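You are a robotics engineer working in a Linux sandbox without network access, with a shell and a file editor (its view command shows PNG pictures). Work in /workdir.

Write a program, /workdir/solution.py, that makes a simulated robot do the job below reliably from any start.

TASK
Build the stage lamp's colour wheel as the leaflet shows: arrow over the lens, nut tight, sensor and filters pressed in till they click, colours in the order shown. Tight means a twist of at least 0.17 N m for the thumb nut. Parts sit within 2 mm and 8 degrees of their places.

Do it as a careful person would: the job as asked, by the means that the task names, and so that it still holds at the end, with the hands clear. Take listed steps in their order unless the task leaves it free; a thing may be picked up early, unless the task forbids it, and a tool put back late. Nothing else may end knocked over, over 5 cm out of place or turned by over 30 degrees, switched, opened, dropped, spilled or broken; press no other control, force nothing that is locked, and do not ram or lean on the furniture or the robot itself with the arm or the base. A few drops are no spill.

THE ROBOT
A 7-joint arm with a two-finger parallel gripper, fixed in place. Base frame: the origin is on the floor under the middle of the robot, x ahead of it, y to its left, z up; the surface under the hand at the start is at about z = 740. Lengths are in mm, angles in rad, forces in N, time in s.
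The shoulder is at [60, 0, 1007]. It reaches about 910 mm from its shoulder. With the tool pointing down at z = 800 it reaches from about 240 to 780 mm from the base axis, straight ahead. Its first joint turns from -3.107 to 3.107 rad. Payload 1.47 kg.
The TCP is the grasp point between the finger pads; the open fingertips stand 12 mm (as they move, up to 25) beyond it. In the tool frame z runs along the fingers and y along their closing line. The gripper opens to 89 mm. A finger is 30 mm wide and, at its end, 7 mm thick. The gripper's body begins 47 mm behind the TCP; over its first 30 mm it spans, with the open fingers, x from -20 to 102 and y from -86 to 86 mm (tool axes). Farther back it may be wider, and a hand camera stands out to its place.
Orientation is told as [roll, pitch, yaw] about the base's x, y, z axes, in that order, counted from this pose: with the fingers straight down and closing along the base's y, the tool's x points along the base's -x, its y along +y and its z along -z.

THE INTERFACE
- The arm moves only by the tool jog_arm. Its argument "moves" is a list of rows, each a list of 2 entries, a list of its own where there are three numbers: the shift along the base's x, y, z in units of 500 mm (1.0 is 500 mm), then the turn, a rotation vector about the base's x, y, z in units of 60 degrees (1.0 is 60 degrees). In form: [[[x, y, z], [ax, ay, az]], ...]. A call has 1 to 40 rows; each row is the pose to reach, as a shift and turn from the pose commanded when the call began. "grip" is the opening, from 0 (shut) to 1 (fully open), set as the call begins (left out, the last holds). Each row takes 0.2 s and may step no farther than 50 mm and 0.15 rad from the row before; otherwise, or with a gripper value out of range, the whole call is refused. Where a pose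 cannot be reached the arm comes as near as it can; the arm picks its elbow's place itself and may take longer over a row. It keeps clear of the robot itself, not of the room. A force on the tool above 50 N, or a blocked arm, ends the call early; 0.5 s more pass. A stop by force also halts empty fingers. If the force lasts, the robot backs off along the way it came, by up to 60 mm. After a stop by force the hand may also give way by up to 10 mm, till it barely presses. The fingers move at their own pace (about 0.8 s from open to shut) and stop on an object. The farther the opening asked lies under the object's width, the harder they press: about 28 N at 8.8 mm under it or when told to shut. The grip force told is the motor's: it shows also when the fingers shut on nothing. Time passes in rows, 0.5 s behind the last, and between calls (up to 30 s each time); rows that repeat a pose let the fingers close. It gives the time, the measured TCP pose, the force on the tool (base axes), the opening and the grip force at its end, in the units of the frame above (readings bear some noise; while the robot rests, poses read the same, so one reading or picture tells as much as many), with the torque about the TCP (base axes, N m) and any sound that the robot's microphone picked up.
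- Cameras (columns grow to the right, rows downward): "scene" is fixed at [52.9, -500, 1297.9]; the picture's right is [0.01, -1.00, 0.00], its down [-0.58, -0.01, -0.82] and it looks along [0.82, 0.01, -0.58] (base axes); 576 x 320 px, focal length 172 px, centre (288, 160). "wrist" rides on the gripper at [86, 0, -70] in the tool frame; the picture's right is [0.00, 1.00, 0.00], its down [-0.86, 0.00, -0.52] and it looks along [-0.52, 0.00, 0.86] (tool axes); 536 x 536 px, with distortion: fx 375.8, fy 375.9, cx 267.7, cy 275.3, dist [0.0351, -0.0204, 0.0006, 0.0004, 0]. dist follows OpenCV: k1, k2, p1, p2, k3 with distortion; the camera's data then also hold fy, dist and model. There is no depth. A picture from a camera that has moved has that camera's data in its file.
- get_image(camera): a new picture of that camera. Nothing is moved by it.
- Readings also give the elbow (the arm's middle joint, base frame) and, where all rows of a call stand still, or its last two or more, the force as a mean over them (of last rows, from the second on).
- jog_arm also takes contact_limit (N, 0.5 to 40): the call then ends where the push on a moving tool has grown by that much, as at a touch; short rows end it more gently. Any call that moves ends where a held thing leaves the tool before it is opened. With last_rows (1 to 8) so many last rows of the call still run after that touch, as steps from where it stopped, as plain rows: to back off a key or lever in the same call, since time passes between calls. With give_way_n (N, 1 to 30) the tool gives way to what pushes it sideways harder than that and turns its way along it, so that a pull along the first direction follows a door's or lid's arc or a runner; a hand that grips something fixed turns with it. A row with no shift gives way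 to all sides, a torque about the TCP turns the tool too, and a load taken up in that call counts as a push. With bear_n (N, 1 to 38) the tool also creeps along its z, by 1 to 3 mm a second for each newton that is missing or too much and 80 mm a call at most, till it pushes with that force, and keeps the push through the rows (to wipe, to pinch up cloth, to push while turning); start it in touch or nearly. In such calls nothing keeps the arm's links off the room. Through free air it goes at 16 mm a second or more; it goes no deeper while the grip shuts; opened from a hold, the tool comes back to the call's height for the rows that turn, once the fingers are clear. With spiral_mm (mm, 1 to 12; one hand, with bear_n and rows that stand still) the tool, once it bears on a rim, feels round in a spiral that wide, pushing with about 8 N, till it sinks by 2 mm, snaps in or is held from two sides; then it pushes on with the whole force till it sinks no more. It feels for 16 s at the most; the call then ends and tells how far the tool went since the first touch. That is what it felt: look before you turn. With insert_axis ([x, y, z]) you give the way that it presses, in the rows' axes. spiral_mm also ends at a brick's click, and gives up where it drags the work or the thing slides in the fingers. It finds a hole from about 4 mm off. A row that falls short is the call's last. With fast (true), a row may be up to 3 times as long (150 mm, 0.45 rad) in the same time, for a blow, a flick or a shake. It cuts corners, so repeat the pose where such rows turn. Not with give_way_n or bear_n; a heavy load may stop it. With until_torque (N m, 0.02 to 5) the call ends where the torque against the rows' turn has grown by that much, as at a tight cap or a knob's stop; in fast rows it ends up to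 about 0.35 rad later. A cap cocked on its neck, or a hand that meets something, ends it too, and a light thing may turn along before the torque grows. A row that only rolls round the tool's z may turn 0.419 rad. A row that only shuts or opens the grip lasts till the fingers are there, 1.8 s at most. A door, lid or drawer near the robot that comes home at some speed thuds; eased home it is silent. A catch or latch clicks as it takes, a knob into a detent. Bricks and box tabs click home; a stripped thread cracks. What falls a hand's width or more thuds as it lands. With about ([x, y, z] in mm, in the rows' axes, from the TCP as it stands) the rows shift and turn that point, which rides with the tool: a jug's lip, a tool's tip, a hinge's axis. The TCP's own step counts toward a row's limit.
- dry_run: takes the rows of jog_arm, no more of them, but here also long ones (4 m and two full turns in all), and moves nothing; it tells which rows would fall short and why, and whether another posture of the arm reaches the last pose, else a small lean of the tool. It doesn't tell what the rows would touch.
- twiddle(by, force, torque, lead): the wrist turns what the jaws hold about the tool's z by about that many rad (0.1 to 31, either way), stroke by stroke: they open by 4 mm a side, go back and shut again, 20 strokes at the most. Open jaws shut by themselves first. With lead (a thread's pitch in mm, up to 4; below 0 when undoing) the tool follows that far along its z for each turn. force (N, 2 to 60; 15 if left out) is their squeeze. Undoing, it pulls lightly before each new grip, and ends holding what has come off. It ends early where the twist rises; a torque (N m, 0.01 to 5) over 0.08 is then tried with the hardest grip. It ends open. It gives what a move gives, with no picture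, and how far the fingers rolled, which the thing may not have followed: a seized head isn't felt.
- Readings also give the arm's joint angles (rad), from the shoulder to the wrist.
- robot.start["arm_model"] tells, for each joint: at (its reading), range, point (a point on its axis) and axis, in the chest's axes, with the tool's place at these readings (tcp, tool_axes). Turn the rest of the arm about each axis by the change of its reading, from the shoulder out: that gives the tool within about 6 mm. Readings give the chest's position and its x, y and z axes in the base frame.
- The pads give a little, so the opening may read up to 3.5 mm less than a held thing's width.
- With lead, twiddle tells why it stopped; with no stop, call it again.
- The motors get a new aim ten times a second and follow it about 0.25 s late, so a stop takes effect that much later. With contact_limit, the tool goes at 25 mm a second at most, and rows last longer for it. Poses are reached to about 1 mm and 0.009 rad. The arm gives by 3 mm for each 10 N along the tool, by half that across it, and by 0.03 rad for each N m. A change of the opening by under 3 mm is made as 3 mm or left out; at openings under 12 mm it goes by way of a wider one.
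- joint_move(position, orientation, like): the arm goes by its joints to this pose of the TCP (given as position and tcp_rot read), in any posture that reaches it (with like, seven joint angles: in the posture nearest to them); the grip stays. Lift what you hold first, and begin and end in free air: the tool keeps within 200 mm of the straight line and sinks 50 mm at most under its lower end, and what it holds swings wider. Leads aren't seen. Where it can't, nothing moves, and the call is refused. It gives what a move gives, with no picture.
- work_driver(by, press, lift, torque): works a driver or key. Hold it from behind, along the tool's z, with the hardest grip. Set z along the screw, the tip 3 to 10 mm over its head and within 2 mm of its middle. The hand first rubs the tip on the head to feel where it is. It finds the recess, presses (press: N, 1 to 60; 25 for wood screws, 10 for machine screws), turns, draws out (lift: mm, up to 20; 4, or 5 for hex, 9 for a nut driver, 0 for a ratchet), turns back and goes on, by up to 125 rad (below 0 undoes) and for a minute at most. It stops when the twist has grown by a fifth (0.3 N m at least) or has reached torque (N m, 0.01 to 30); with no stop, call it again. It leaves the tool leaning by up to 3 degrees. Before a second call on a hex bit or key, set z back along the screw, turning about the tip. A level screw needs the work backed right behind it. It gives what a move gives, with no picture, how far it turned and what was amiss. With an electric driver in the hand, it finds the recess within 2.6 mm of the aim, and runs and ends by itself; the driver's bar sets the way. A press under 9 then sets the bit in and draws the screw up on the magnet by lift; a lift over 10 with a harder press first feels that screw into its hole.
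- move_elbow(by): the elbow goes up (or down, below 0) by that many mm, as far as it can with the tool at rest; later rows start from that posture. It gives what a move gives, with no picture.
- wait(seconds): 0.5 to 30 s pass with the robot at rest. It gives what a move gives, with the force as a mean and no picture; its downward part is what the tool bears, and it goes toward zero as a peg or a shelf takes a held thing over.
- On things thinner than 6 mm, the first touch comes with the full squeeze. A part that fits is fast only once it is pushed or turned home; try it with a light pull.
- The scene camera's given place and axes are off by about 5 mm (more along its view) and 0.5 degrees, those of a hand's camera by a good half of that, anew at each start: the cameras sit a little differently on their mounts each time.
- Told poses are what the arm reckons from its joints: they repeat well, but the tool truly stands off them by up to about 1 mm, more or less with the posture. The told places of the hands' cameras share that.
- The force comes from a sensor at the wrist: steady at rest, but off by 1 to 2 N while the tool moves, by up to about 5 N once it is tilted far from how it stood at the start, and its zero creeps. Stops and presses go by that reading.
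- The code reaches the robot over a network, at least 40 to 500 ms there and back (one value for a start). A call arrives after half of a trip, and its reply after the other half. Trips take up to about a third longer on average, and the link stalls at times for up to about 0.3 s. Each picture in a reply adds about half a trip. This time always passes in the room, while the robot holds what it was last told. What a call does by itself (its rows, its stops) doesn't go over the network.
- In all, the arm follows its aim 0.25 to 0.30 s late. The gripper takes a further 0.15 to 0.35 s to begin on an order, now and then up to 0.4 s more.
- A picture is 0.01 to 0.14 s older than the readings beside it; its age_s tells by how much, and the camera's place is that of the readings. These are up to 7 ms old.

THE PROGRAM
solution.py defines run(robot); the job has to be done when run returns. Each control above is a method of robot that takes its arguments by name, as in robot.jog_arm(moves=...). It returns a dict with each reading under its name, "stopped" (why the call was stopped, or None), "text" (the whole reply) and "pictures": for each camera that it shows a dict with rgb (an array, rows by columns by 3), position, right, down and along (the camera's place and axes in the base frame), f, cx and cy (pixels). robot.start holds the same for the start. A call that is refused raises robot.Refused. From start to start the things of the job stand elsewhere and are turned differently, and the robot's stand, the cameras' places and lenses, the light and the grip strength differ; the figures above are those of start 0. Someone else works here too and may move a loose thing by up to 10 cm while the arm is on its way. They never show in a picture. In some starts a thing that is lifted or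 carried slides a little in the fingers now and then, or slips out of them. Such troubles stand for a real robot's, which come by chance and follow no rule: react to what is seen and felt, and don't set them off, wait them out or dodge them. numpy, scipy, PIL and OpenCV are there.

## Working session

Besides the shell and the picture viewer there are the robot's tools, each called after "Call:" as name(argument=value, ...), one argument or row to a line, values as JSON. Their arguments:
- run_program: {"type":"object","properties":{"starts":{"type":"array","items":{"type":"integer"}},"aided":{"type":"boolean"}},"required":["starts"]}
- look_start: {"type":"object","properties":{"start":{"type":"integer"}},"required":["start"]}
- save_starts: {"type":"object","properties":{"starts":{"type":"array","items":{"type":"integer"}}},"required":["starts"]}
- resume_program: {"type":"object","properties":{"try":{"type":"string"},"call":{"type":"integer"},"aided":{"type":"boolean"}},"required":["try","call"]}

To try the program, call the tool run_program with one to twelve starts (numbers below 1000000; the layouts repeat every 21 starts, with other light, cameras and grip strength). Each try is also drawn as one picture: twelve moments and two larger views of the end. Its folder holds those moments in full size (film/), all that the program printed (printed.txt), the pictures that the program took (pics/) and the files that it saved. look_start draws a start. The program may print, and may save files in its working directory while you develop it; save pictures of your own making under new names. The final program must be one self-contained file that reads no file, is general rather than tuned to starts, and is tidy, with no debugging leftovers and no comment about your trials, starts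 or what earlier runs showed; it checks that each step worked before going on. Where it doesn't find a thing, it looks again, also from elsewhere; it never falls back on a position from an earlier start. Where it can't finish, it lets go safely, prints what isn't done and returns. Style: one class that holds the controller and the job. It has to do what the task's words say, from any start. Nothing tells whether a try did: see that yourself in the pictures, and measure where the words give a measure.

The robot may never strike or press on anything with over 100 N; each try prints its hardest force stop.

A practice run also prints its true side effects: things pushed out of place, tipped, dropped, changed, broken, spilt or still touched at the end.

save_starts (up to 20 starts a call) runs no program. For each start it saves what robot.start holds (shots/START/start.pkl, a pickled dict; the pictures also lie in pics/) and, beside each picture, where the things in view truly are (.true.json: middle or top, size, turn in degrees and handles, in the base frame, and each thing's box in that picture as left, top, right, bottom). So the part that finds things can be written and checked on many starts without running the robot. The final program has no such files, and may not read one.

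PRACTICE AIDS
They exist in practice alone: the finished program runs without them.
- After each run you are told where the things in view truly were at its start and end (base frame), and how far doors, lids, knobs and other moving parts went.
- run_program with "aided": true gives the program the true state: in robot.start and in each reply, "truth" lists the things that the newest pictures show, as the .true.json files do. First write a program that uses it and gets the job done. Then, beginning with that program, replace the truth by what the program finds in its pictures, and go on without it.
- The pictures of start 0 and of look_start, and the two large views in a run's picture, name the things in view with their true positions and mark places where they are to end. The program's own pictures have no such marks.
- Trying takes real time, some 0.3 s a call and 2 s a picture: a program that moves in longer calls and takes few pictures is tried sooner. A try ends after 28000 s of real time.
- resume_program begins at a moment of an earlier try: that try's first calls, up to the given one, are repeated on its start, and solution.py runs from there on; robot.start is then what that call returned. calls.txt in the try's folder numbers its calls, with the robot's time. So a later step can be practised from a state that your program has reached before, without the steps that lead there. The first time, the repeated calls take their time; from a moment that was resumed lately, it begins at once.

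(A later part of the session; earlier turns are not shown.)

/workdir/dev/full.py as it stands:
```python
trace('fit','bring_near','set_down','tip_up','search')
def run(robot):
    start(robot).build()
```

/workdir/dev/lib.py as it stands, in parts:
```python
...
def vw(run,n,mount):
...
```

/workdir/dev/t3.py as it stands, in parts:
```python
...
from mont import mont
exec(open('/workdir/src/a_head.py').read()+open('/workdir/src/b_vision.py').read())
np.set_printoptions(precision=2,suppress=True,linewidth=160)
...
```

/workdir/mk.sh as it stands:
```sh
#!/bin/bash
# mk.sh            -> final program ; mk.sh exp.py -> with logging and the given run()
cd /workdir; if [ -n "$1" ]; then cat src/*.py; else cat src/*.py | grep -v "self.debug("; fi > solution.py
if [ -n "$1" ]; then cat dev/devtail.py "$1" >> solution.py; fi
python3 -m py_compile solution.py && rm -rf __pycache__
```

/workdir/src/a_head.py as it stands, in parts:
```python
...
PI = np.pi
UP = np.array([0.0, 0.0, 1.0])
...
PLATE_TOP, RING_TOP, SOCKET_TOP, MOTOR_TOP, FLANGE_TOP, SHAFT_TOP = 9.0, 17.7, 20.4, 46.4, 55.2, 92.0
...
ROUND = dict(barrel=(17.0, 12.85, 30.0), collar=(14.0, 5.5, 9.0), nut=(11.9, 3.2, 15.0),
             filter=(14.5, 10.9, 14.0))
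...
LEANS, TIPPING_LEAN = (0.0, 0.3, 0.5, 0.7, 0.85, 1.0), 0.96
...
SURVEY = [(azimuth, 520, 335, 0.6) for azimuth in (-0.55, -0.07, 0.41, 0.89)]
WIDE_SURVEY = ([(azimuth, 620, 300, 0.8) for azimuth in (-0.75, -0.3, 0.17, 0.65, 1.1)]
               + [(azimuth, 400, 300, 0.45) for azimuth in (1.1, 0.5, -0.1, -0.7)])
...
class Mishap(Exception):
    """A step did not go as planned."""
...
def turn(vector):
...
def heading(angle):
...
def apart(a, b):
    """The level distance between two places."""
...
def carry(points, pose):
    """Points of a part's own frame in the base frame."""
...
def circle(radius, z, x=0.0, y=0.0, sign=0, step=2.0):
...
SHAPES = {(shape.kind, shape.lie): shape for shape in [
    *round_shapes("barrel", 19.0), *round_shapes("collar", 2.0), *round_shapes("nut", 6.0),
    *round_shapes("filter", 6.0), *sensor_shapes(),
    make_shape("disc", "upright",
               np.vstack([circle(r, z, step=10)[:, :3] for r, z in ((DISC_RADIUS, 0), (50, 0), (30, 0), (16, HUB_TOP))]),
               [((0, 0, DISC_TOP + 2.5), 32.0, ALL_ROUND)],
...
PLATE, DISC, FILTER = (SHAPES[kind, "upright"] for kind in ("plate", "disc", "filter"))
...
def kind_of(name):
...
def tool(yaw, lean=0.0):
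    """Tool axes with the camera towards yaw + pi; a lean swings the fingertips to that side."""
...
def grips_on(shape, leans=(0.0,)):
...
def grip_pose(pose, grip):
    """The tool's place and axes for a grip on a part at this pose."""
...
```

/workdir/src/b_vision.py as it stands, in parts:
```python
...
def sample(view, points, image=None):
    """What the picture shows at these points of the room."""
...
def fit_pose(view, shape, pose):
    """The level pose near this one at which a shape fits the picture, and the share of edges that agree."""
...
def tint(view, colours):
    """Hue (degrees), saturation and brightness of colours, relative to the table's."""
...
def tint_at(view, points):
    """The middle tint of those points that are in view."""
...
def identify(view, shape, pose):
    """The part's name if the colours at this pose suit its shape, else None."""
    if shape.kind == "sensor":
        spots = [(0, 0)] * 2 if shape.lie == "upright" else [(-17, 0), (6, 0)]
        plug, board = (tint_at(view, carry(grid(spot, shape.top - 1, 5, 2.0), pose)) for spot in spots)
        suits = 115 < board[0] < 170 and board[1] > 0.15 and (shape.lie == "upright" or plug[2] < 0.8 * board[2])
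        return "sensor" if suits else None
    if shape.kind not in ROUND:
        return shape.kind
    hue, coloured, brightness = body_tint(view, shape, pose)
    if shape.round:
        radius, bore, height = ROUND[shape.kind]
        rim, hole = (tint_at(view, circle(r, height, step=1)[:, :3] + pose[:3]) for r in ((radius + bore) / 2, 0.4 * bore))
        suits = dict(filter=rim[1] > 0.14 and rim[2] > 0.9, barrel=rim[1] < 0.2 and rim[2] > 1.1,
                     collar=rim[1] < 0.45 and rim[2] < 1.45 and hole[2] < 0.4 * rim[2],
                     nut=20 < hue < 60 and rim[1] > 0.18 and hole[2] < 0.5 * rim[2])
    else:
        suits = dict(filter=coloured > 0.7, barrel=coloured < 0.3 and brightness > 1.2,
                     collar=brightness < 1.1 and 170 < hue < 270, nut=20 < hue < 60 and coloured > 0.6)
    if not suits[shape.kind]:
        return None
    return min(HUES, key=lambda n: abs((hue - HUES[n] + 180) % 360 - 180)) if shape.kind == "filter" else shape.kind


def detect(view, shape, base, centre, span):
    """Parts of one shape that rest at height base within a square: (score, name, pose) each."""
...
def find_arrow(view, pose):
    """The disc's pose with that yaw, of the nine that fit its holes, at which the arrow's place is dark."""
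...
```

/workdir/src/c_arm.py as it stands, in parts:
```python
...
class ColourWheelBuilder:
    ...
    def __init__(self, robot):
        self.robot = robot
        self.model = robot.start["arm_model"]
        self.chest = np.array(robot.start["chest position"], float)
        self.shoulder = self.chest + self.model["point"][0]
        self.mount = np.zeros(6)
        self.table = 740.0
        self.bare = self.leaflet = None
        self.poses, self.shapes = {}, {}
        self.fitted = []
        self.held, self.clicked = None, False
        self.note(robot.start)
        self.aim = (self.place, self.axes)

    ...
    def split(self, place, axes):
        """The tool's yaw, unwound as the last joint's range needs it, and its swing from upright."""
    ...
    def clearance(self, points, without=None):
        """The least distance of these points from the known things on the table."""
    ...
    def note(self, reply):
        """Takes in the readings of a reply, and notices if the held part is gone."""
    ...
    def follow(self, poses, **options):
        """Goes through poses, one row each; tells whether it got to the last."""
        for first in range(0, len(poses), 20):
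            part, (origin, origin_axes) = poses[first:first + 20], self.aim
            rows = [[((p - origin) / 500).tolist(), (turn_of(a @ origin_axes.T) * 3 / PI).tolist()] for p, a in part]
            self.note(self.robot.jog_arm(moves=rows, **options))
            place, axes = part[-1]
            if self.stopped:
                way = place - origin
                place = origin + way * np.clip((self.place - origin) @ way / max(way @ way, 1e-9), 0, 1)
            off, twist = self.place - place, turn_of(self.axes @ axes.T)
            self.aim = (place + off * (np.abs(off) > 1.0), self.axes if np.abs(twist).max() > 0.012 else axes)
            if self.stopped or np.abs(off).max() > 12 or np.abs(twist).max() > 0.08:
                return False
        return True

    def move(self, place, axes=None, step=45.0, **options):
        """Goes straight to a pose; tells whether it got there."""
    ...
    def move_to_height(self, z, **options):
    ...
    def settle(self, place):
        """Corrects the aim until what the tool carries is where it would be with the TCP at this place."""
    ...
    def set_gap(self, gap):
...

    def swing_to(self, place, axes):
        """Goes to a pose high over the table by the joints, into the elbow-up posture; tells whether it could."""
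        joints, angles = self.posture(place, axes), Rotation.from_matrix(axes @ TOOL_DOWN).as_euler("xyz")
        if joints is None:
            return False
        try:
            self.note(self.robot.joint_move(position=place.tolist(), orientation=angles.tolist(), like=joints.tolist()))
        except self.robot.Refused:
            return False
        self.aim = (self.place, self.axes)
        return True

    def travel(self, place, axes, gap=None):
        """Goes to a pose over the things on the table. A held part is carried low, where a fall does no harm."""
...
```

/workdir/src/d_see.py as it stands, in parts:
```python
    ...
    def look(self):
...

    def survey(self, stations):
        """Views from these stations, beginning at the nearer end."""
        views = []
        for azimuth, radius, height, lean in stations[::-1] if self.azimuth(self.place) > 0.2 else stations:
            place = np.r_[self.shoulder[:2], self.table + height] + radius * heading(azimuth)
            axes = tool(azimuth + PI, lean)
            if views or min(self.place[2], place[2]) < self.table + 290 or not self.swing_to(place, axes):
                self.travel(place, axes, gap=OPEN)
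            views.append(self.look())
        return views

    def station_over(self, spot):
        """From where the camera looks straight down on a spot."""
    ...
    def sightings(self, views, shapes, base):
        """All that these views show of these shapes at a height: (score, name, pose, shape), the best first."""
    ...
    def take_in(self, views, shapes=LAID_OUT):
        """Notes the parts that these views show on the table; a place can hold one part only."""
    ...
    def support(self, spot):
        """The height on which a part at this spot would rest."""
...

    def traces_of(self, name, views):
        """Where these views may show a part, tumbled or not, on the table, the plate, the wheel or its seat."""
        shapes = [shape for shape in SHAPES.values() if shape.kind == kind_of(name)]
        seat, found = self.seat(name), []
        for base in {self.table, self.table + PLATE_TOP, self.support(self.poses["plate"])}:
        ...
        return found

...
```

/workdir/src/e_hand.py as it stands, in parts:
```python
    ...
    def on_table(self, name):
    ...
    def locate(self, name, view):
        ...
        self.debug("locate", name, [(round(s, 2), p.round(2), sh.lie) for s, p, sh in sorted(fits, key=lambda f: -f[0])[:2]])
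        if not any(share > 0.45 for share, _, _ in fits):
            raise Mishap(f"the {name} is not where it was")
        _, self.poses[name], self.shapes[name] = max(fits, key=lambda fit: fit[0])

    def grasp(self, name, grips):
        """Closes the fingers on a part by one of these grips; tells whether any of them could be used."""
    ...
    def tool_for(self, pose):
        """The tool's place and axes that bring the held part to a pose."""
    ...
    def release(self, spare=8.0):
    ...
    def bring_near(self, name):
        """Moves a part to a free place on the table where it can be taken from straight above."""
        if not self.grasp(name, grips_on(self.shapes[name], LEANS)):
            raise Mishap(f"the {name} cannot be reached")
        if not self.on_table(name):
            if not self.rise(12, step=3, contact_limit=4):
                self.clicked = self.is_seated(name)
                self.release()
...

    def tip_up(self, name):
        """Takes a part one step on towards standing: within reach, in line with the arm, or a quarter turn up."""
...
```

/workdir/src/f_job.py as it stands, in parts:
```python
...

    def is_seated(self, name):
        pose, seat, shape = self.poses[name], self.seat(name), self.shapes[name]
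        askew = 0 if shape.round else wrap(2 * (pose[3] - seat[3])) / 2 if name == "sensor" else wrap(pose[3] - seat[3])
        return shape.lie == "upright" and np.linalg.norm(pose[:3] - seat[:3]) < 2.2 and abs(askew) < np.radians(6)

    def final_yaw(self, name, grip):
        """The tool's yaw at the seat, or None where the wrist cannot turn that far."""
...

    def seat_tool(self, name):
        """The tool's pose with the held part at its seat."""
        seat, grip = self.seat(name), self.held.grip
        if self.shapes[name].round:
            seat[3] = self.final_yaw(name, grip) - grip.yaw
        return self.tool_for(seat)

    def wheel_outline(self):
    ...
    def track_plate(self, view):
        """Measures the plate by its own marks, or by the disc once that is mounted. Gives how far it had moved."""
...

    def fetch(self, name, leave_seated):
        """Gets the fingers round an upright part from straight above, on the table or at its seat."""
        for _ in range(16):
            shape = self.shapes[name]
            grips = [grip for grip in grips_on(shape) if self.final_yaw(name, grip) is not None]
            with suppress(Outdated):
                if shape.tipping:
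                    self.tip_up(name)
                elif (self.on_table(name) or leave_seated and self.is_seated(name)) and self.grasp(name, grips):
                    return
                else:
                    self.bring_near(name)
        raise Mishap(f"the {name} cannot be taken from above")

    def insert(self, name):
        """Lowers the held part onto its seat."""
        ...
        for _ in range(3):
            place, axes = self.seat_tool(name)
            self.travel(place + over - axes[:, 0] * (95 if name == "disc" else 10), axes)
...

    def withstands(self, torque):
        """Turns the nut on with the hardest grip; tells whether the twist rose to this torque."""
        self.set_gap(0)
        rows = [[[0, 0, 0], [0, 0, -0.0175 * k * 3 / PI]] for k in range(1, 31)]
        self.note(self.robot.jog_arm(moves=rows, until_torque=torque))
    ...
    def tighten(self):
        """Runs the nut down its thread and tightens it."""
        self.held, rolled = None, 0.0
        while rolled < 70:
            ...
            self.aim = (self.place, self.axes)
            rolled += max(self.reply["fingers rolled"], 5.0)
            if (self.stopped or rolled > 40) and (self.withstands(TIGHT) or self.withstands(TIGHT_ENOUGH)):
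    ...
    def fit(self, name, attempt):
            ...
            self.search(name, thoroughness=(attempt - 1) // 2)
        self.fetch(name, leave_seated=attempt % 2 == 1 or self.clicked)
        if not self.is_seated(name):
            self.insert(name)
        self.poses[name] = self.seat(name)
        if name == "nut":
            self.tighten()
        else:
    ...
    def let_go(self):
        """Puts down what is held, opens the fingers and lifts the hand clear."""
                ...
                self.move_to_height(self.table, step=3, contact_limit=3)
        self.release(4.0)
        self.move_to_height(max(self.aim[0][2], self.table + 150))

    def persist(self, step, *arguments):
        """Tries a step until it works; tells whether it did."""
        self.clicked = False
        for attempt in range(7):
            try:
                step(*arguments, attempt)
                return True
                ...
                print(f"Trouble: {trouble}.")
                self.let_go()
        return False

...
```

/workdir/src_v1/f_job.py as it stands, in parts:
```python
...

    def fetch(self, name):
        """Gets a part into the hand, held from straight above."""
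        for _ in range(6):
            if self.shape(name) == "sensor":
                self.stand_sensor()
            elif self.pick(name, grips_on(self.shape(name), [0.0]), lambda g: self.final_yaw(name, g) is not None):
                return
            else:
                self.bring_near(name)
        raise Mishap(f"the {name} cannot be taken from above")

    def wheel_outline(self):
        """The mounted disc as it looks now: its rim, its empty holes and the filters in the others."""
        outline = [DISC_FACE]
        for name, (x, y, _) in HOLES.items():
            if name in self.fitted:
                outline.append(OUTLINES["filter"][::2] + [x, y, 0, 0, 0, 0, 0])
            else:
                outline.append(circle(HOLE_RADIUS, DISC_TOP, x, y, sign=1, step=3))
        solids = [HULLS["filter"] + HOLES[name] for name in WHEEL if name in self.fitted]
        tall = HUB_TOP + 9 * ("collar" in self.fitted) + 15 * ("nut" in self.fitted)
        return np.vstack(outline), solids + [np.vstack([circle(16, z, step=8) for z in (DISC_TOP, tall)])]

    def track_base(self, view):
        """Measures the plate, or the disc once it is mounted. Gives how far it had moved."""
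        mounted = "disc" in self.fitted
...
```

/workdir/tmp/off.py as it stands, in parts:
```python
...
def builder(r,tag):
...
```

```bash
cd /workdir && python3 - <<'EOF'
import re
def sub(path,a,b):
    s=open(path).read(); assert s.count(a)==1,(path,a,s.count(a)); open(path,'w').write(s.replace(a,b))

# --- arm
sub('src/c_arm.py','''            if self.stopped:
                way = place - origin
''','''            if self.stopped:
                self.note({**self.robot.wait(seconds=0.5), "stopped": self.stopped})
                way = place - origin
''')
sub('src/c_arm.py','''    def swing_to(self, place, axes):''','''    def unwind(self):
        """Turns the last joint back to the middle of its range."""
        (place, axes), angle = self.aim, self.reply["joint angles"][6]
        self.follow([(place, axes @ turn(UP * a)) for a in np.linspace(0, -angle, int(abs(angle) / 0.135) + 2)[1:]])

    def swing_to(self, place, axes):''')
sub('src/c_arm.py','''        self.fitted = []
''','''        self.fitted, self.doubted = [], []
''')
# --- see
sub('src/d_see.py','''    def survey(self, stations):
        """Views from these stations, beginning at the nearer end."""
        views = []
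        for azimuth, radius, height, lean in stations[::-1] if self.azimuth(self.place) > 0.2 else stations:
            place = np.r_[self.shoulder[:2], self.table + height] + radius * heading(azimuth)
            axes = tool(azimuth + PI, lean)
''','''    def station_pose(self, azimuth, radius, height, lean):
        return np.r_[self.shoulder[:2], self.table + height] + radius * heading(azimuth), tool(azimuth + PI, lean)

    def survey(self, stations):
        """Views from these stations, beginning at the nearer end."""
        views = []
        for station in stations[::-1] if self.azimuth(self.place) > 0.2 else stations:
            place, axes = self.station_pose(*station)
''')
s=open('src/d_see.py').read()
s=s[:s.index('    def traces_of(')]+'''    def credible(self, name, view, shape, pose):
        """Whether a part could rest at this pose and be seen there from this view."""
        if shape is DISC:
            return True
        bases = [self.table] if (shape.kind, shape.lie) == ("collar", "lying") else [self.table, self.support(pose)]
        middle = pose[:3] + UP * shape.top / 2
        sight = middle + np.linspace(0, 0.5, 40)[:, None] * (view.place - middle)
        body = carry(shape.hull * 0.7 + UP * 3, pose)
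        return pose[2] in bases and self.clearance(np.vstack([sight, body]), without=name) > 0

    def traces_of(self, name, view):
        """Where a view may show a part, tumbled or not, on the table, the plate, the wheel or its seat."""
        shapes, seat = [shape for shape in SHAPES.values() if shape.kind == kind_of(name)], self.seat(name)
        found = [(score, pose, shape) for base in {self.table, self.table + PLATE_TOP, self.support(self.poses["plate"])}
                 for score, seen, pose, shape in self.sightings([view], shapes, base)
                 if seen == name and self.credible(name, view, shape, pose)]
        for score, seen, pose in detect(view, shapes[0], seat[2], seat, 200):
            if seen == name and apart(pose, seat) < 6 and score > 0.55:
                found.append((score + 0.15, find_arrow(view, pose) if name == "disc" else pose, shapes[0]))
        return [(score - 0.25 * sum(other is shape and apart(pose, at) < 15 for at, other in self.doubted), pose, shape)
                for score, pose, shape in found]

    def search(self, name, thoroughness):
        """Looks for a part: over the place where it was last, then over more and more of the table."""
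        last, found = self.poses.get(name, self.poses["plate"]), []
        for count, stations in enumerate([[self.station_over(last)], SURVEY, WIDE_SURVEY]):
            views = self.survey(stations)
            self.take_in(views)
            self.poses.pop(name, None)
            found += [trace for view in views for trace in self.traces_of(name, view)]
            self.debug("traces", name, [(round(s, 2), p.round(1), sh.lie) for s, p, sh in sorted(found, key=lambda f: -f[0])[:4]])
            if count >= thoroughness and any(score > 0.72 for score, _, _ in found):
                break
        if not found:
            raise Mishap(f"the {name} is nowhere in sight")
        _, self.poses[name], self.shapes[name] = max(found, key=lambda f: f[0])
'''
open('src/d_see.py','w').write(s)
# --- vision
sub('src/b_vision.py','''        rim, hole = (tint_at(view, circle(r, height, step=1)[:, :3] + pose[:3]) for r in ((radius + bore) / 2, 0.4 * bore))
        suits = dict(filter=rim[1] > 0.14 and rim[2] > 0.9, barrel=rim[1] < 0.2 and rim[2] > 1.1,
                     collar=rim[1] < 0.45 and rim[2] < 1.45 and hole[2] < 0.4 * rim[2],
                     nut=20 < hue < 60 and rim[1] > 0.18 and hole[2] < 0.5 * rim[2])
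''','''        rim = tint_at(view, circle((radius + bore) / 2, height, step=1)[:, :3] + pose[:3])
        within = np.vstack([circle(share * bore, height, step=10)[:, :3] for share in (0.4, 0.75)])
        hole = np.percentile(tint(view, sample(view, within + pose[:3]))[2], 25)
        suits = dict(filter=rim[1] > 0.14 and rim[2] > 0.9, barrel=rim[1] < 0.2 and rim[2] > 1.1,
                     collar=rim[1] < 0.45 and rim[2] < 1.45 and hole < 0.4 * rim[2],
                     nut=20 < hue < 60 and rim[1] > 0.18 and hole < 0.5 * rim[2])
''')
# --- hand
sub('src/e_hand.py','''        if not any(share > 0.45 for share, _, _ in fits):
            raise''','''        if not any(share > 0.55 for share, _, _ in fits):
            self.doubted.append((expected, self.shapes[name]))
            raise''')
sub('src/e_hand.py','''self.clicked = self.is_seated(name)''','''self.clicked = self.is_seated(name, within=6)''')
sub('src/e_hand.py','''        if not self.grasp(name, grips_on(self.shapes[name], LEANS)):
''','''        if not self.grasp(name, grips_on(self.shapes[name], LEANS)):
            self.doubted.append((self.poses[name], self.shapes[name]))
''')
# --- job
sub('src/f_job.py','def is_seated(self, name):','def is_seated(self, name, within=2.2):')
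sub('src/f_job.py','seat[:3]) < 2.2 and','seat[:3]) < within and')
sub('src/f_job.py','''    def fetch(self, name, leave_seated):
        """Gets the fingers round an upright part from straight above, on the table or at its seat."""
        for _ in range(16):
            shape = self.shapes[name]
            grips = [grip for grip in grips_on(shape) if self.final_yaw(name, grip) is not None]
            with suppress(Outdated):
                if shape.tipping:
                    self.tip_up(name)
                elif (self.on_table(name) or leave_seated and self.is_seated(name)) and self.grasp(name, grips):
                    return
                else:
                    self.bring_near(name)
        raise Mishap(f"the {name} cannot be taken from above")
''','''    def fetch(self, name):
        """Gets a part to stand upright on the table within reach, and takes it from straight above."""
        for _ in range(16):
            with suppress(Outdated):
                if self.shapes[name].tipping:
                    self.tip_up(name)
                elif self.on_table(name) and self.grasp(name, self.mounting_grips(name)):
                    return
                else:
                    self.bring_near(name)
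        raise Mishap(f"the {name} cannot be taken from above")

    def return_to(self, name):
        """Brings the open fingers round a part that is at its seat already."""
        grip = self.mounting_grips(name)[0]
        place, axes = grip_pose(self.seat_for(name, grip), grip)
        self.travel(np.r_[place[:2], self.table + 175], axes, gap=grip.width + 8)
        self.track_plate(self.look())
        place, axes = grip_pose(self.seat_for(name, grip), grip)
        above = place + UP * (self.shapes[name].top + 6)
        self.move(above, axes)
        self.settle(above)
        if not self.move(place + UP * 2, step=3, contact_limit=4):
            raise Mishap(f"something is in the way at the {name}")
''')
sub('src/f_job.py','''    def seat_tool(self, name):
        """The tool's pose with the held part at its seat."""
        seat, grip = self.seat(name), self.held.grip
        if self.shapes[name].round:
            seat[3] = self.final_yaw(name, grip) - grip.yaw
        return self.tool_for(seat)
''','''    def mounting_grips(self, name):
        return [grip for grip in grips_on(self.shapes[name]) if self.final_yaw(name, grip) is not None]

    def seat_for(self, name, grip):
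        """A part's seat, with a round part turned as suits the hand."""
        seat = self.seat(name)
        return np.r_[seat[:3], self.final_yaw(name, grip) - grip.yaw] if self.shapes[name].round else seat
''')
s=open('src/f_job.py').read().replace('self.seat_tool(name)','self.tool_for(self.seat_for(name, self.held.grip))'); open('src/f_job.py','w').write(s)
sub('src/f_job.py','''    def withstands(self, torque):
        """Turns the nut on with the hardest grip; tells whether the twist rose to this torque."""
        self.set_gap(0)
''','''    def centre_collar(self):
        """The collar has play on the shaft; shifts it until it shows in the middle."""
        self.set_gap(2 * ROUND["collar"][0] - 10)
        for _ in range(4):
            view = self.look()
            self.track_plate(view)
            seat = self.seat("collar")
            pose, share = fit_pose(view, self.shapes["collar"], seat)
            self.debug("centre", pose - seat, round(share, 2))
            if share < 0.45 or apart(pose, seat) < 0.8:
                return
            self.move(self.aim[0] + (seat - pose)[:3])

    def withstands(self, torque):
        """Turns the nut on with the hardest grip; tells whether the twist rose to this torque."""
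        self.unwind()
        self.set_gap(0)
''')
sub('src/f_job.py','''            rolled += max(''','''            if self.gap < 15:
                raise Mishap("the nut has come off the shaft")
            rolled += max(''')
sub('src/f_job.py','''        self.fetch(name, leave_seated=attempt % 2 == 1 or self.clicked)
        if not self.is_seated(name):
            self.insert(name)
        self.poses[name] = self.seat(name)
        if name == "nut":
''','''        if self.is_seated(name, within=6) and (attempt % 2 or self.clicked):
            self.return_to(name)
        else:
            self.fetch(name)
            self.insert(name)
        self.poses[name] = self.seat(name)
        if name == "collar":
            self.centre_collar()
        if name == "nut":
''')
sub('src/f_job.py','''        self.release(4.0)
        self.move_to_height(max(self.aim[0][2], self.table + 150))
''','''        self.release(4.0)
        self.move_to_height(max(self.aim[0][2], self.table + 150))

    def regroup(self):
        """Brings the arm back into its plain posture, high over the table."""
        self.move_to_height(self.table + 335)
        self.unwind()
        self.swing_to(*self.station_pose(*SURVEY[1]))
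''')
sub('src/f_job.py','''        self.clicked = False
        for attempt in range(7):
            try:
                step(''','''        self.clicked, self.doubted = False, []
        for attempt in range(9):
            try:
                if attempt > 1:
                    self.regroup()
                step(''')
sub('src/f_job.py','''                self.let_go()
        return False''','''                with suppress(self.robot.Refused):
                    self.let_go()
        return False''')
EOF
./mk.sh dev/full.py && cat > tmp/q1.py <<'EOF'
exec(open('/workdir/tmp/off.py').read().split("if __name__")[0])
for r,tag,name,ns in (('019_start11','disc','collar',(170,186,189,191,193,195,235,239,245)),('017_start5','prep','barrel',(30,32,34,36)),('017_start11','barrel','sensor',(96,100,102))):
    b=builder(r,tag); b.poses.pop(name); b.doubted=[]
    for n in ns:
        if os.path.exists(f'/workdir/runs/{r}/v{n:03d}.pkl'):
            print(n,[(round(s, 2), p.round(1), sh.lie) for s, p, sh in sorted(b.traces_of(name,vw(r,n,b.mount)), key=lambda f: -f[0])[:3]])
EOF
python3 tmp/q1.py | sed -E 's/array//g; s/np.float[0-9]+//g; s/ +/ /g'
```

```text
170 [((1.04), ([539.4, 73. , 813.3, 0. ]), 'upright')]
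186 []
189 []
191 [((0.55), ([614.7, 14.9, 740.1, 4.7]), 'lying')]
193 [((0.58), ([461. , 146.6, 740.1, 4.8]), 'lying')]
195 [((0.6), ([301.2, 266. , 740.1, 0.1]), 'lying'), ((0.56), ([299.7, 259. , 740.1, 0. ]), 'lying'), ((0.56), ([292.2, 292. , 740.1, 0.5]), 'lying')]
235 []
239 [((0.62), ([208. , 282.8, 740.1, 3.8]), 'lying'), ((0.56), ([118.5, 261.8, 740.1, 2.8]), 'lying'), ((0.56), ([150.5, 213.8, 740.1, 1.5]), 'lying')]
245 []
30 [((0.77), ([558.5, 239.8, 739.7, 2.5]), 'lying'), ((0.76), ([558.5, 242.3, 739.7, 2.6]), 'lying'), ((0.55), ([551. , 229.3, 739.7, 2.5]), 'lying')]
32 []
34 [((0.87), ([556.7, 242.2, 739.7, 5.8]), 'lying'), ((0.87), ([557.2, 242.2, 739.7, 5.8]), 'lying')]
36 []
96 [((0.93), ([605.2, 39.2, 749.2, 0. ]), 'upright'), ((0.9), ([605.2, 36.7, 749.2, 0. ]), 'upright')]
100 [((0.92), ([604.9, 39.9, 749.2, 0. ]), 'upright'), ((0.92), ([605.9, 39.9, 749.2, 0. ]), 'upright'), ((0.63), ([899.4, 2.4, 740.2, 1.6]), 'upright')]
102 [((0.64), ([604.6, 37.3, 749.2, 0. ]), 'upright'), ((0.64), ([605.1, 38.8, 749.2, 0.1]), 'upright'), ((0.64), ([605.1, 37.8, 749.2, 0.1]), 'upright')]
```

```bash
cd /workdir && python3 - <<'EOF'
def sub(path,a,b):
    s=open(path).read(); assert s.count(a)==1,(path,a,s.count(a)); open(path,'w').write(s.replace(a,b))
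sub('src/f_job.py','''        self.poses[name] = self.seat(name)
        if name == "collar":''','''        self.held, self.poses[name] = None, self.seat(name)
        if name == "collar":''')
sub('src/f_job.py','self.held, rolled = None, 0.0','rolled = 0.0')
EOF
./mk.sh dev/full.py
```

```text
(no output)
```

Call:
run_program(
  starts=[13,14,15,16,17,18,19,11],
  aided=true,
)

```text
start 13: the program ran to its end; ended at 843 s after 470 calls; force stops 0; side effects: none; picture: runs/022_start13/film.png
truly, at the start (base frame, mm): motor plate middle [480.0, 192.0, 786.0], turned -1.0 degrees; lens barrel middle [348.0, 9.0, 755.0], turned -80.0 degrees; wheel disc middle [743.0, 506.0, 749.0], turned -98.0 degrees; clamp collar middle [688.0, 7.0, 744.0], turned 88.0 degrees; wheel sensor middle [628.0, -17.0, 747.0], turned 151.0 degrees; thumb nut middle [320.0, 306.0, 747.0], turned 43.0 degrees; red filter middle [625.0, -73.0, 747.0], turned 173.0 degrees; yellow filter middle [701.0, -242.0, 747.0], turned -66.0 degrees; green filter middle [629.0, 345.0, 747.0], turned -86.0 degrees; blue filter middle [668.0, 80.0, 747.0], turned 16.0 degrees; purple filter middle [623.0, -195.0, 747.0], turned 127.0 degrees; pink filter middle [458.0, 44.0, 747.0], turned -79.0 degrees
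truly, at the end (base frame, mm): motor plate middle [505.0, 148.0, 786.0], turned 3.0 degrees; lens barrel middle [489.0, 189.0, 764.0], turned 13.0 degrees; wheel disc middle [493.0, 138.0, 804.0], turned 3.0 degrees; clamp collar middle [494.0, 138.0, 817.0], turned 105.0 degrees; wheel sensor middle [584.0, 142.0, 776.0], turned 3.0 degrees; thumb nut middle [492.0, 138.0, 829.0], turned -5.0 degrees; red filter middle [524.0, 180.0, 802.0], turned 146.0 degrees; orange filter middle [543.0, 150.0, 802.0], turned 77.0 degrees; yellow filter middle [539.0, 114.0, 802.0], turned 18.0 degrees; green filter middle [513.0, 90.0, 802.0], turned -93.0 degrees; teal filter middle [478.0, 88.0, 802.0], turned -136.0 degrees; blue filter middle [449.0, 109.0, 802.0], turned -50.0 degrees; purple filter middle [441.0, 144.0, 802.0], turned -131.0 degrees; pink filter middle [457.0, 176.0, 802.0], turned 54.0 degrees; leaflet middle [862.0, 120.0, 873.0], turned -90.0 degrees
Trouble: the views of the motor plate do not agree.
The colour wheel is built.

start 14: the program ran to its end; ended at 1689 s after 779 calls; force stops 0; side effects: none; picture: runs/022_start14/film.png
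truly, at the start (base frame, mm): motor plate middle [410.0, 126.0, 786.0], turned -154.0 degrees; lens barrel middle [646.0, 84.0, 755.0], turned 133.0 degrees; wheel disc middle [724.0, 460.0, 749.0], turned -91.0 degrees; clamp collar middle [635.0, -210.0, 744.0], turned -9.0 degrees; wheel sensor middle [723.0, -148.0, 747.0], turned 93.0 degrees; thumb nut middle [408.0, 373.0, 747.0], turned 3.0 degrees; red filter middle [592.0, -43.0, 747.0], turned 79.0 degrees; orange filter middle [615.0, 323.0, 747.0], turned -170.0 degrees; yellow filter middle [668.0, 254.0, 747.0], turned -8.0 degrees; green filter middle [505.0, 378.0, 747.0], turned 167.0 degrees; teal filter middle [381.0, 488.0, 747.0], turned 15.0 degrees; blue filter middle [503.0, -188.0, 747.0], turned 106.0 degrees; purple filter middle [566.0, 160.0, 747.0], turned -97.0 degrees; pink filter middle [574.0, 232.0, 747.0], turned 133.0 degrees
truly, at the end (base frame, mm): motor plate middle [410.0, 125.0, 786.0], turned -154.0 degrees; lens barrel middle [441.0, 94.0, 764.0], turned 66.0 degrees; wheel disc middle [419.0, 140.0, 804.0], turned -153.0 degrees; clamp collar middle [419.0, 140.0, 817.0], turned 33.0 degrees; wheel sensor middle [336.0, 99.0, 776.0], turned 26.0 degrees; thumb nut middle [418.0, 140.0, 829.0], turned -43.0 degrees; red filter middle [407.0, 90.0, 802.0], turned 64.0 degrees; orange filter middle [377.0, 109.0, 802.0], turned 101.0 degrees; yellow filter middle [367.0, 143.0, 802.0], turned 57.0 degrees; green filter middle [381.0, 176.0, 802.0], turned 174.0 degrees; teal filter middle [413.0, 192.0, 802.0], turned -39.0 degrees; blue filter middle [447.0, 184.0, 802.0], turned 91.0 degrees; purple filter middle [468.0, 155.0, 802.0], turned -4.0 degrees; pink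 filter middle [466.0, 120.0, 802.0], turned 174.0 degrees; leaflet middle [861.0, 120.0, 873.0], turned -92.0 degrees
Trouble: the fingers missed the sensor.
Trouble: the sensor slipped out of the fingers.
Trouble: the sensor is not where it was.
Trouble: the fingers missed the sensor.
Trouble: the fingers missed the sensor.
Trouble: the fingers missed the sensor.
Trouble: the fingers missed the sensor.
Trouble: the sensor is not where it was.
Trouble: the disc slipped out of the fingers.
The colour wheel is built.

start 15: the program ran to its end; ended at 741 s after 443 calls; force stops 0; side effects: none; picture: runs/022_start15/film.png
truly, at the start (base frame, mm): motor plate middle [545.0, 237.0, 786.0], turned -90.0 degrees; lens barrel middle [484.0, 20.0, 755.0], turned -130.0 degrees; wheel disc middle [722.0, 558.0, 749.0], turned -84.0 degrees; clamp collar middle [590.0, 63.0, 744.0], turned 100.0 degrees; wheel sensor middle [661.0, 30.0, 747.0], turned -100.0 degrees; red filter middle [381.0, 339.0, 747.0], turned 73.0 degrees; yellow filter middle [674.0, 155.0, 747.0], turned 97.0 degrees; teal filter middle [386.0, 221.0, 747.0], turned -82.0 degrees; blue filter middle [588.0, -78.0, 747.0], turned 97.0 degrees; purple filter middle [373.0, 269.0, 747.0], turned 95.0 degrees
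truly, at the end (base frame, mm): motor plate middle [545.0, 237.0, 786.0], turned -90.0 degrees; lens barrel middle [586.0, 250.0, 764.0], turned -132.0 degrees; wheel disc middle [535.0, 250.0, 804.0], turned -91.0 degrees; clamp collar middle [536.0, 251.0, 817.0], turned 118.0 degrees; wheel sensor middle [535.0, 158.0, 776.0], turned -90.0 degrees; thumb nut middle [535.0, 250.0, 829.0], turned -45.0 degrees; red filter middle [575.0, 217.0, 802.0], turned 73.0 degrees; orange filter middle [544.0, 199.0, 802.0], turned 100.0 degrees; yellow filter middle [509.0, 206.0, 802.0], turned 57.0 degrees; green filter middle [486.0, 233.0, 802.0], turned 146.0 degrees; teal filter middle [487.0, 269.0, 802.0], turned -42.0 degrees; blue filter middle [510.0, 296.0, 802.0], turned 136.0 degrees; purple filter middle [545.0, 302.0, 802.0], turned 14.0 degrees; pink filter middle [576.0, 283.0, 802.0], turned 98.0 degrees; leaflet middle [859.0, 210.0, 873.0], turned -90.0 degrees
Trouble: something is in the way at the sensor.
The colour wheel is built.

start 16: the program ran to its end; ended at 861 s after 454 calls; force stops 0; side effects: none; picture: runs/022_start16/film.png
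truly, at the start (base frame, mm): motor plate middle [596.0, 203.0, 786.0], turned -94.0 degrees; lens barrel middle [501.0, -19.0, 755.0], turned -173.0 degrees; wheel disc middle [747.0, 480.0, 749.0], turned 75.0 degrees; clamp collar middle [455.0, 84.0, 744.0], turned -5.0 degrees; wheel sensor middle [574.0, 70.0, 747.0], turned -172.0 degrees; thumb nut middle [433.0, 458.0, 747.0], turned 108.0 degrees; red filter middle [712.0, 162.0, 747.0], turned 93.0 degrees; orange filter middle [722.0, 248.0, 747.0], turned -15.0 degrees; yellow filter middle [599.0, 348.0, 747.0], turned 79.0 degrees; green filter middle [508.0, 412.0, 747.0], turned 172.0 degrees; teal filter middle [592.0, 400.0, 747.0], turned 98.0 degrees; blue filter middle [563.0, -28.0, 747.0], turned -73.0 degrees; purple filter middle [664.0, 60.0, 747.0], turned 21.0 degrees; pink filter middle [512.0, 571.0, 747.0], turned -32.0 degrees
truly, at the end (base frame, mm): motor plate middle [596.0, 203.0, 786.0], turned -94.0 degrees; lens barrel middle [640.0, 213.0, 764.0], turned -177.0 degrees; wheel disc middle [588.0, 217.0, 804.0], turned -95.0 degrees; clamp collar middle [589.0, 217.0, 817.0], turned 7.0 degrees; wheel sensor middle [580.0, 125.0, 776.0], turned -95.0 degrees; thumb nut middle [588.0, 217.0, 829.0], turned 60.0 degrees; red filter middle [625.0, 181.0, 802.0], turned 130.0 degrees; orange filter middle [593.0, 165.0, 802.0], turned -40.0 degrees; yellow filter middle [559.0, 174.0, 802.0], turned -6.0 degrees; green filter middle [538.0, 203.0, 802.0], turned -122.0 degrees; teal filter middle [541.0, 239.0, 802.0], turned 126.0 degrees; blue filter middle [566.0, 264.0, 802.0], turned -49.0 degrees; purple filter middle [601.0, 267.0, 802.0], turned -3.0 degrees;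 pink filter middle [631.0, 247.0, 802.0], turned -131.0 degrees; leaflet middle [874.0, 161.0, 873.0], turned -93.0 degrees
Trouble: the fingers missed the sensor.
The colour wheel is built.

start 17: the program ran to its end; ended at 787 s after 428 calls; force stops 0; side effects: none; picture: runs/022_start17/film.png
truly, at the start (base frame, mm): motor plate middle [537.0, 88.0, 786.0], turned 23.0 degrees; lens barrel middle [714.0, -203.0, 755.0], turned -140.0 degrees; wheel disc middle [710.0, 363.0, 749.0], turned -80.0 degrees; clamp collar middle [401.0, -64.0, 744.0], turned -77.0 degrees; wheel sensor middle [576.0, 348.0, 747.0], turned 131.0 degrees; thumb nut middle [508.0, 468.0, 747.0], turned -179.0 degrees; red filter middle [573.0, -94.0, 747.0], turned 5.0 degrees; orange filter middle [618.0, 531.0, 747.0], turned -159.0 degrees; yellow filter middle [697.0, 241.0, 747.0], turned 22.0 degrees; green filter middle [741.0, 186.0, 747.0], turned 101.0 degrees; teal filter middle [562.0, 467.0, 747.0], turned 47.0 degrees; blue filter middle [703.0, -62.0, 747.0], turned -65.0 degrees; purple filter middle [524.0, -134.0, 747.0], turned 7.0 degrees; pink filter middle [640.0, 592.0, 747.0], turned -15.0 degrees
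truly, at the end (base frame, mm): motor plate middle [538.0, 88.0, 786.0], turned 23.0 degrees; lens barrel middle [509.0, 121.0, 764.0], turned 174.0 degrees; wheel disc middle [530.0, 73.0, 804.0], turned 23.0 degrees; clamp collar middle [531.0, 73.0, 817.0], turned -59.0 degrees; wheel sensor middle [614.0, 109.0, 776.0], turned 23.0 degrees; thumb nut middle [529.0, 73.0, 829.0], turned 124.0 degrees; red filter middle [545.0, 123.0, 802.0], turned -2.0 degrees; orange filter middle [574.0, 101.0, 802.0], turned 104.0 degrees; yellow filter middle [581.0, 67.0, 802.0], turned 85.0 degrees; green filter middle [565.0, 35.0, 802.0], turned 123.0 degrees; teal filter middle [532.0, 21.0, 802.0], turned 11.0 degrees; blue filter middle [498.0, 32.0, 802.0], turned -92.0 degrees; purple filter middle [479.0, 62.0, 802.0], turned -56.0 degrees; pink filter middle [484.0, 97.0, 802.0], turned -3.0 degrees
The colour wheel is built.

start 18: the program ran to its end; ended at 790 s after 439 calls; force stops 0; side effects: none; picture: runs/022_start18/film.png
truly, at the start (base frame, mm): motor plate middle [595.0, 187.0, 786.0], turned -90.0 degrees; lens barrel middle [512.0, -59.0, 755.0], turned -66.0 degrees; wheel disc middle [584.0, 503.0, 749.0], turned -22.0 degrees; clamp collar middle [599.0, 18.0, 744.0], turned 91.0 degrees; wheel sensor middle [395.0, 97.0, 747.0], turned 87.0 degrees; thumb nut middle [540.0, 333.0, 747.0], turned -20.0 degrees; red filter middle [478.0, -189.0, 747.0], turned -58.0 degrees; orange filter middle [400.0, 219.0, 747.0], turned -135.0 degrees; yellow filter middle [733.0, 332.0, 747.0], turned -114.0 degrees; green filter middle [728.0, 54.0, 747.0], turned -149.0 degrees; teal filter middle [711.0, 247.0,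 747.0], turned 104.0 degrees; blue filter middle [719.0, 193.0, 747.0], turned -170.0 degrees; purple filter middle [667.0, -27.0, 747.0], turned 103.0 degrees; pink filter middle [538.0, 23.0, 747.0], turned -21.0 degrees
truly, at the end (base frame, mm): motor plate middle [595.0, 186.0, 786.0], turned -90.0 degrees; lens barrel middle [637.0, 200.0, 764.0], turned -56.0 degrees; wheel disc middle [585.0, 200.0, 804.0], turned -90.0 degrees; clamp collar middle [586.0, 199.0, 817.0], turned 112.0 degrees; wheel sensor middle [585.0, 108.0, 776.0], turned -90.0 degrees; thumb nut middle [585.0, 200.0, 829.0], turned -37.0 degrees; red filter middle [625.0, 166.0, 802.0], turned 15.0 degrees; orange filter middle [595.0, 148.0, 802.0], turned -155.0 degrees; yellow filter middle [560.0, 154.0, 802.0], turned -173.0 degrees; green filter middle [536.0, 181.0, 802.0], turned -38.0 degrees; teal filter middle [536.0, 217.0, 802.0], turned 155.0 degrees; blue filter middle [559.0, 244.0, 802.0], turned -150.0 degrees; purple filter middle [594.0, 251.0, 802.0], turned 94.0 degrees; pink filter middle [625.0, 233.0, 802.0], turned -70.0 degrees; leaflet middle [909.0, 160.0, 873.0], turned -90.0 degrees
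Trouble: the fingers missed the barrel.
The colour wheel is built.

start 19: the program ran to its end; ended at 784 s after 438 calls; force stops 0; side effects: none; picture: runs/022_start19/film.png
truly, at the start (base frame, mm): motor plate middle [653.0, -5.0, 786.0], turned 18.0 degrees; lens barrel middle [757.0, -164.0, 755.0], turned -12.0 degrees; wheel disc middle [651.0, 435.0, 749.0], turned -12.0 degrees; clamp collar middle [449.0, -82.0, 744.0], turned -63.0 degrees; wheel sensor middle [589.0, -292.0, 747.0], turned -175.0 degrees; thumb nut middle [653.0, 130.0, 747.0], turned 86.0 degrees; red filter middle [663.0, -202.0, 747.0], turned -123.0 degrees; orange filter middle [562.0, 251.0, 747.0], turned 147.0 degrees; yellow filter middle [532.0, -140.0, 747.0], turned 14.0 degrees; green filter middle [678.0, 206.0, 747.0], turned -154.0 degrees; teal filter middle [632.0, 314.0, 747.0], turned -138.0 degrees; blue filter middle [666.0, -378.0, 747.0], turned 130.0 degrees; purple filter middle [492.0, -222.0, 747.0], turned -44.0 degrees; pink filter middle [488.0, 254.0, 747.0], turned -180.0 degrees
truly, at the end (base frame, mm): motor plate middle [653.0, -5.0, 786.0], turned 18.0 degrees; lens barrel middle [628.0, 30.0, 764.0], turned -74.0 degrees; wheel disc middle [643.0, -18.0, 804.0], turned 18.0 degrees; clamp collar middle [643.0, -18.0, 817.0], turned -55.0 degrees; wheel sensor middle [731.0, 10.0, 776.0], turned 18.0 degrees; thumb nut middle [643.0, -18.0, 829.0], turned 61.0 degrees; red filter middle [662.0, 30.0, 802.0], turned -127.0 degrees; orange filter middle [689.0, 6.0, 802.0], turned 50.0 degrees; yellow filter middle [693.0, -30.0, 802.0], turned 112.0 degrees; green filter middle [674.0, -60.0, 802.0], turned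 -137.0 degrees; teal filter middle [640.0, -70.0, 802.0], turned -170.0 degrees; blue filter middle [608.0, -57.0, 802.0], turned 118.0 degrees; purple filter middle [591.0, -25.0, 802.0], turned -96.0 degrees; pink filter middle [599.0, 10.0, 802.0], turned -154.0 degrees; leaflet middle [917.0, 29.0, 873.0], turned -90.0 degrees
The colour wheel is built.

start 11: the program ran to its end; ended at 947 s after 514 calls; force stops 0; side effects: none; picture: runs/022_start11/film.png
truly, at the start (base frame, mm): motor plate middle [553.0, 82.0, 786.0], turned 7.0 degrees; lens barrel middle [788.0, 6.0, 755.0], turned -8.0 degrees; wheel disc middle [652.0, 404.0, 749.0], turned 53.0 degrees; clamp collar middle [730.0, -206.0, 744.0], turned 59.0 degrees; wheel sensor middle [692.0, -131.0, 747.0], turned 124.0 degrees; thumb nut middle [760.0, 182.0, 747.0], turned -155.0 degrees; red filter middle [434.0, -153.0, 747.0], turned -83.0 degrees; orange filter middle [719.0, 232.0, 747.0], turned -79.0 degrees; yellow filter middle [823.0, 189.0, 747.0], turned 109.0 degrees; green filter middle [722.0, -29.0, 747.0], turned -3.0 degrees; teal filter middle [572.0, 261.0, 747.0], turned 42.0 degrees; blue filter middle [794.0, -123.0, 747.0], turned 128.0 degrees; purple filter middle [581.0, -82.0, 747.0], turned 12.0 degrees; pink filter middle [787.0, 291.0, 747.0], turned -132.0 degrees
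truly, at the end (base frame, mm): motor plate middle [553.0, 82.0, 786.0], turned 7.0 degrees; lens barrel middle [535.0, 122.0, 764.0], turned 89.0 degrees; wheel disc middle [541.0, 70.0, 804.0], turned 8.0 degrees; clamp collar middle [542.0, 70.0, 817.0], turned 86.0 degrees; wheel sensor middle [632.0, 81.0, 776.0], turned 8.0 degrees; thumb nut middle [541.0, 70.0, 829.0], turned -175.0 degrees; red filter middle [569.0, 114.0, 802.0], turned -98.0 degrees; orange filter middle [591.0, 86.0, 802.0], turned -173.0 degrees; yellow filter middle [590.0, 50.0, 802.0], turned 168.0 degrees; green filter middle [566.0, 24.0, 802.0], turned 25.0 degrees; teal filter middle [530.0, 19.0, 802.0], turned -2.0 degrees; blue filter middle [500.0, 38.0, 802.0], turned 84.0 degrees; purple filter middle [490.0, 72.0, 802.0], turned 109.0 degrees; pink filter middle [503.0, 105.0, 802.0], turned -105.0 degrees
Trouble: the fingers missed the barrel.
Trouble: the sensor cannot be reached.
Trouble: the sensor is not where it was.
The colour wheel is built.
```

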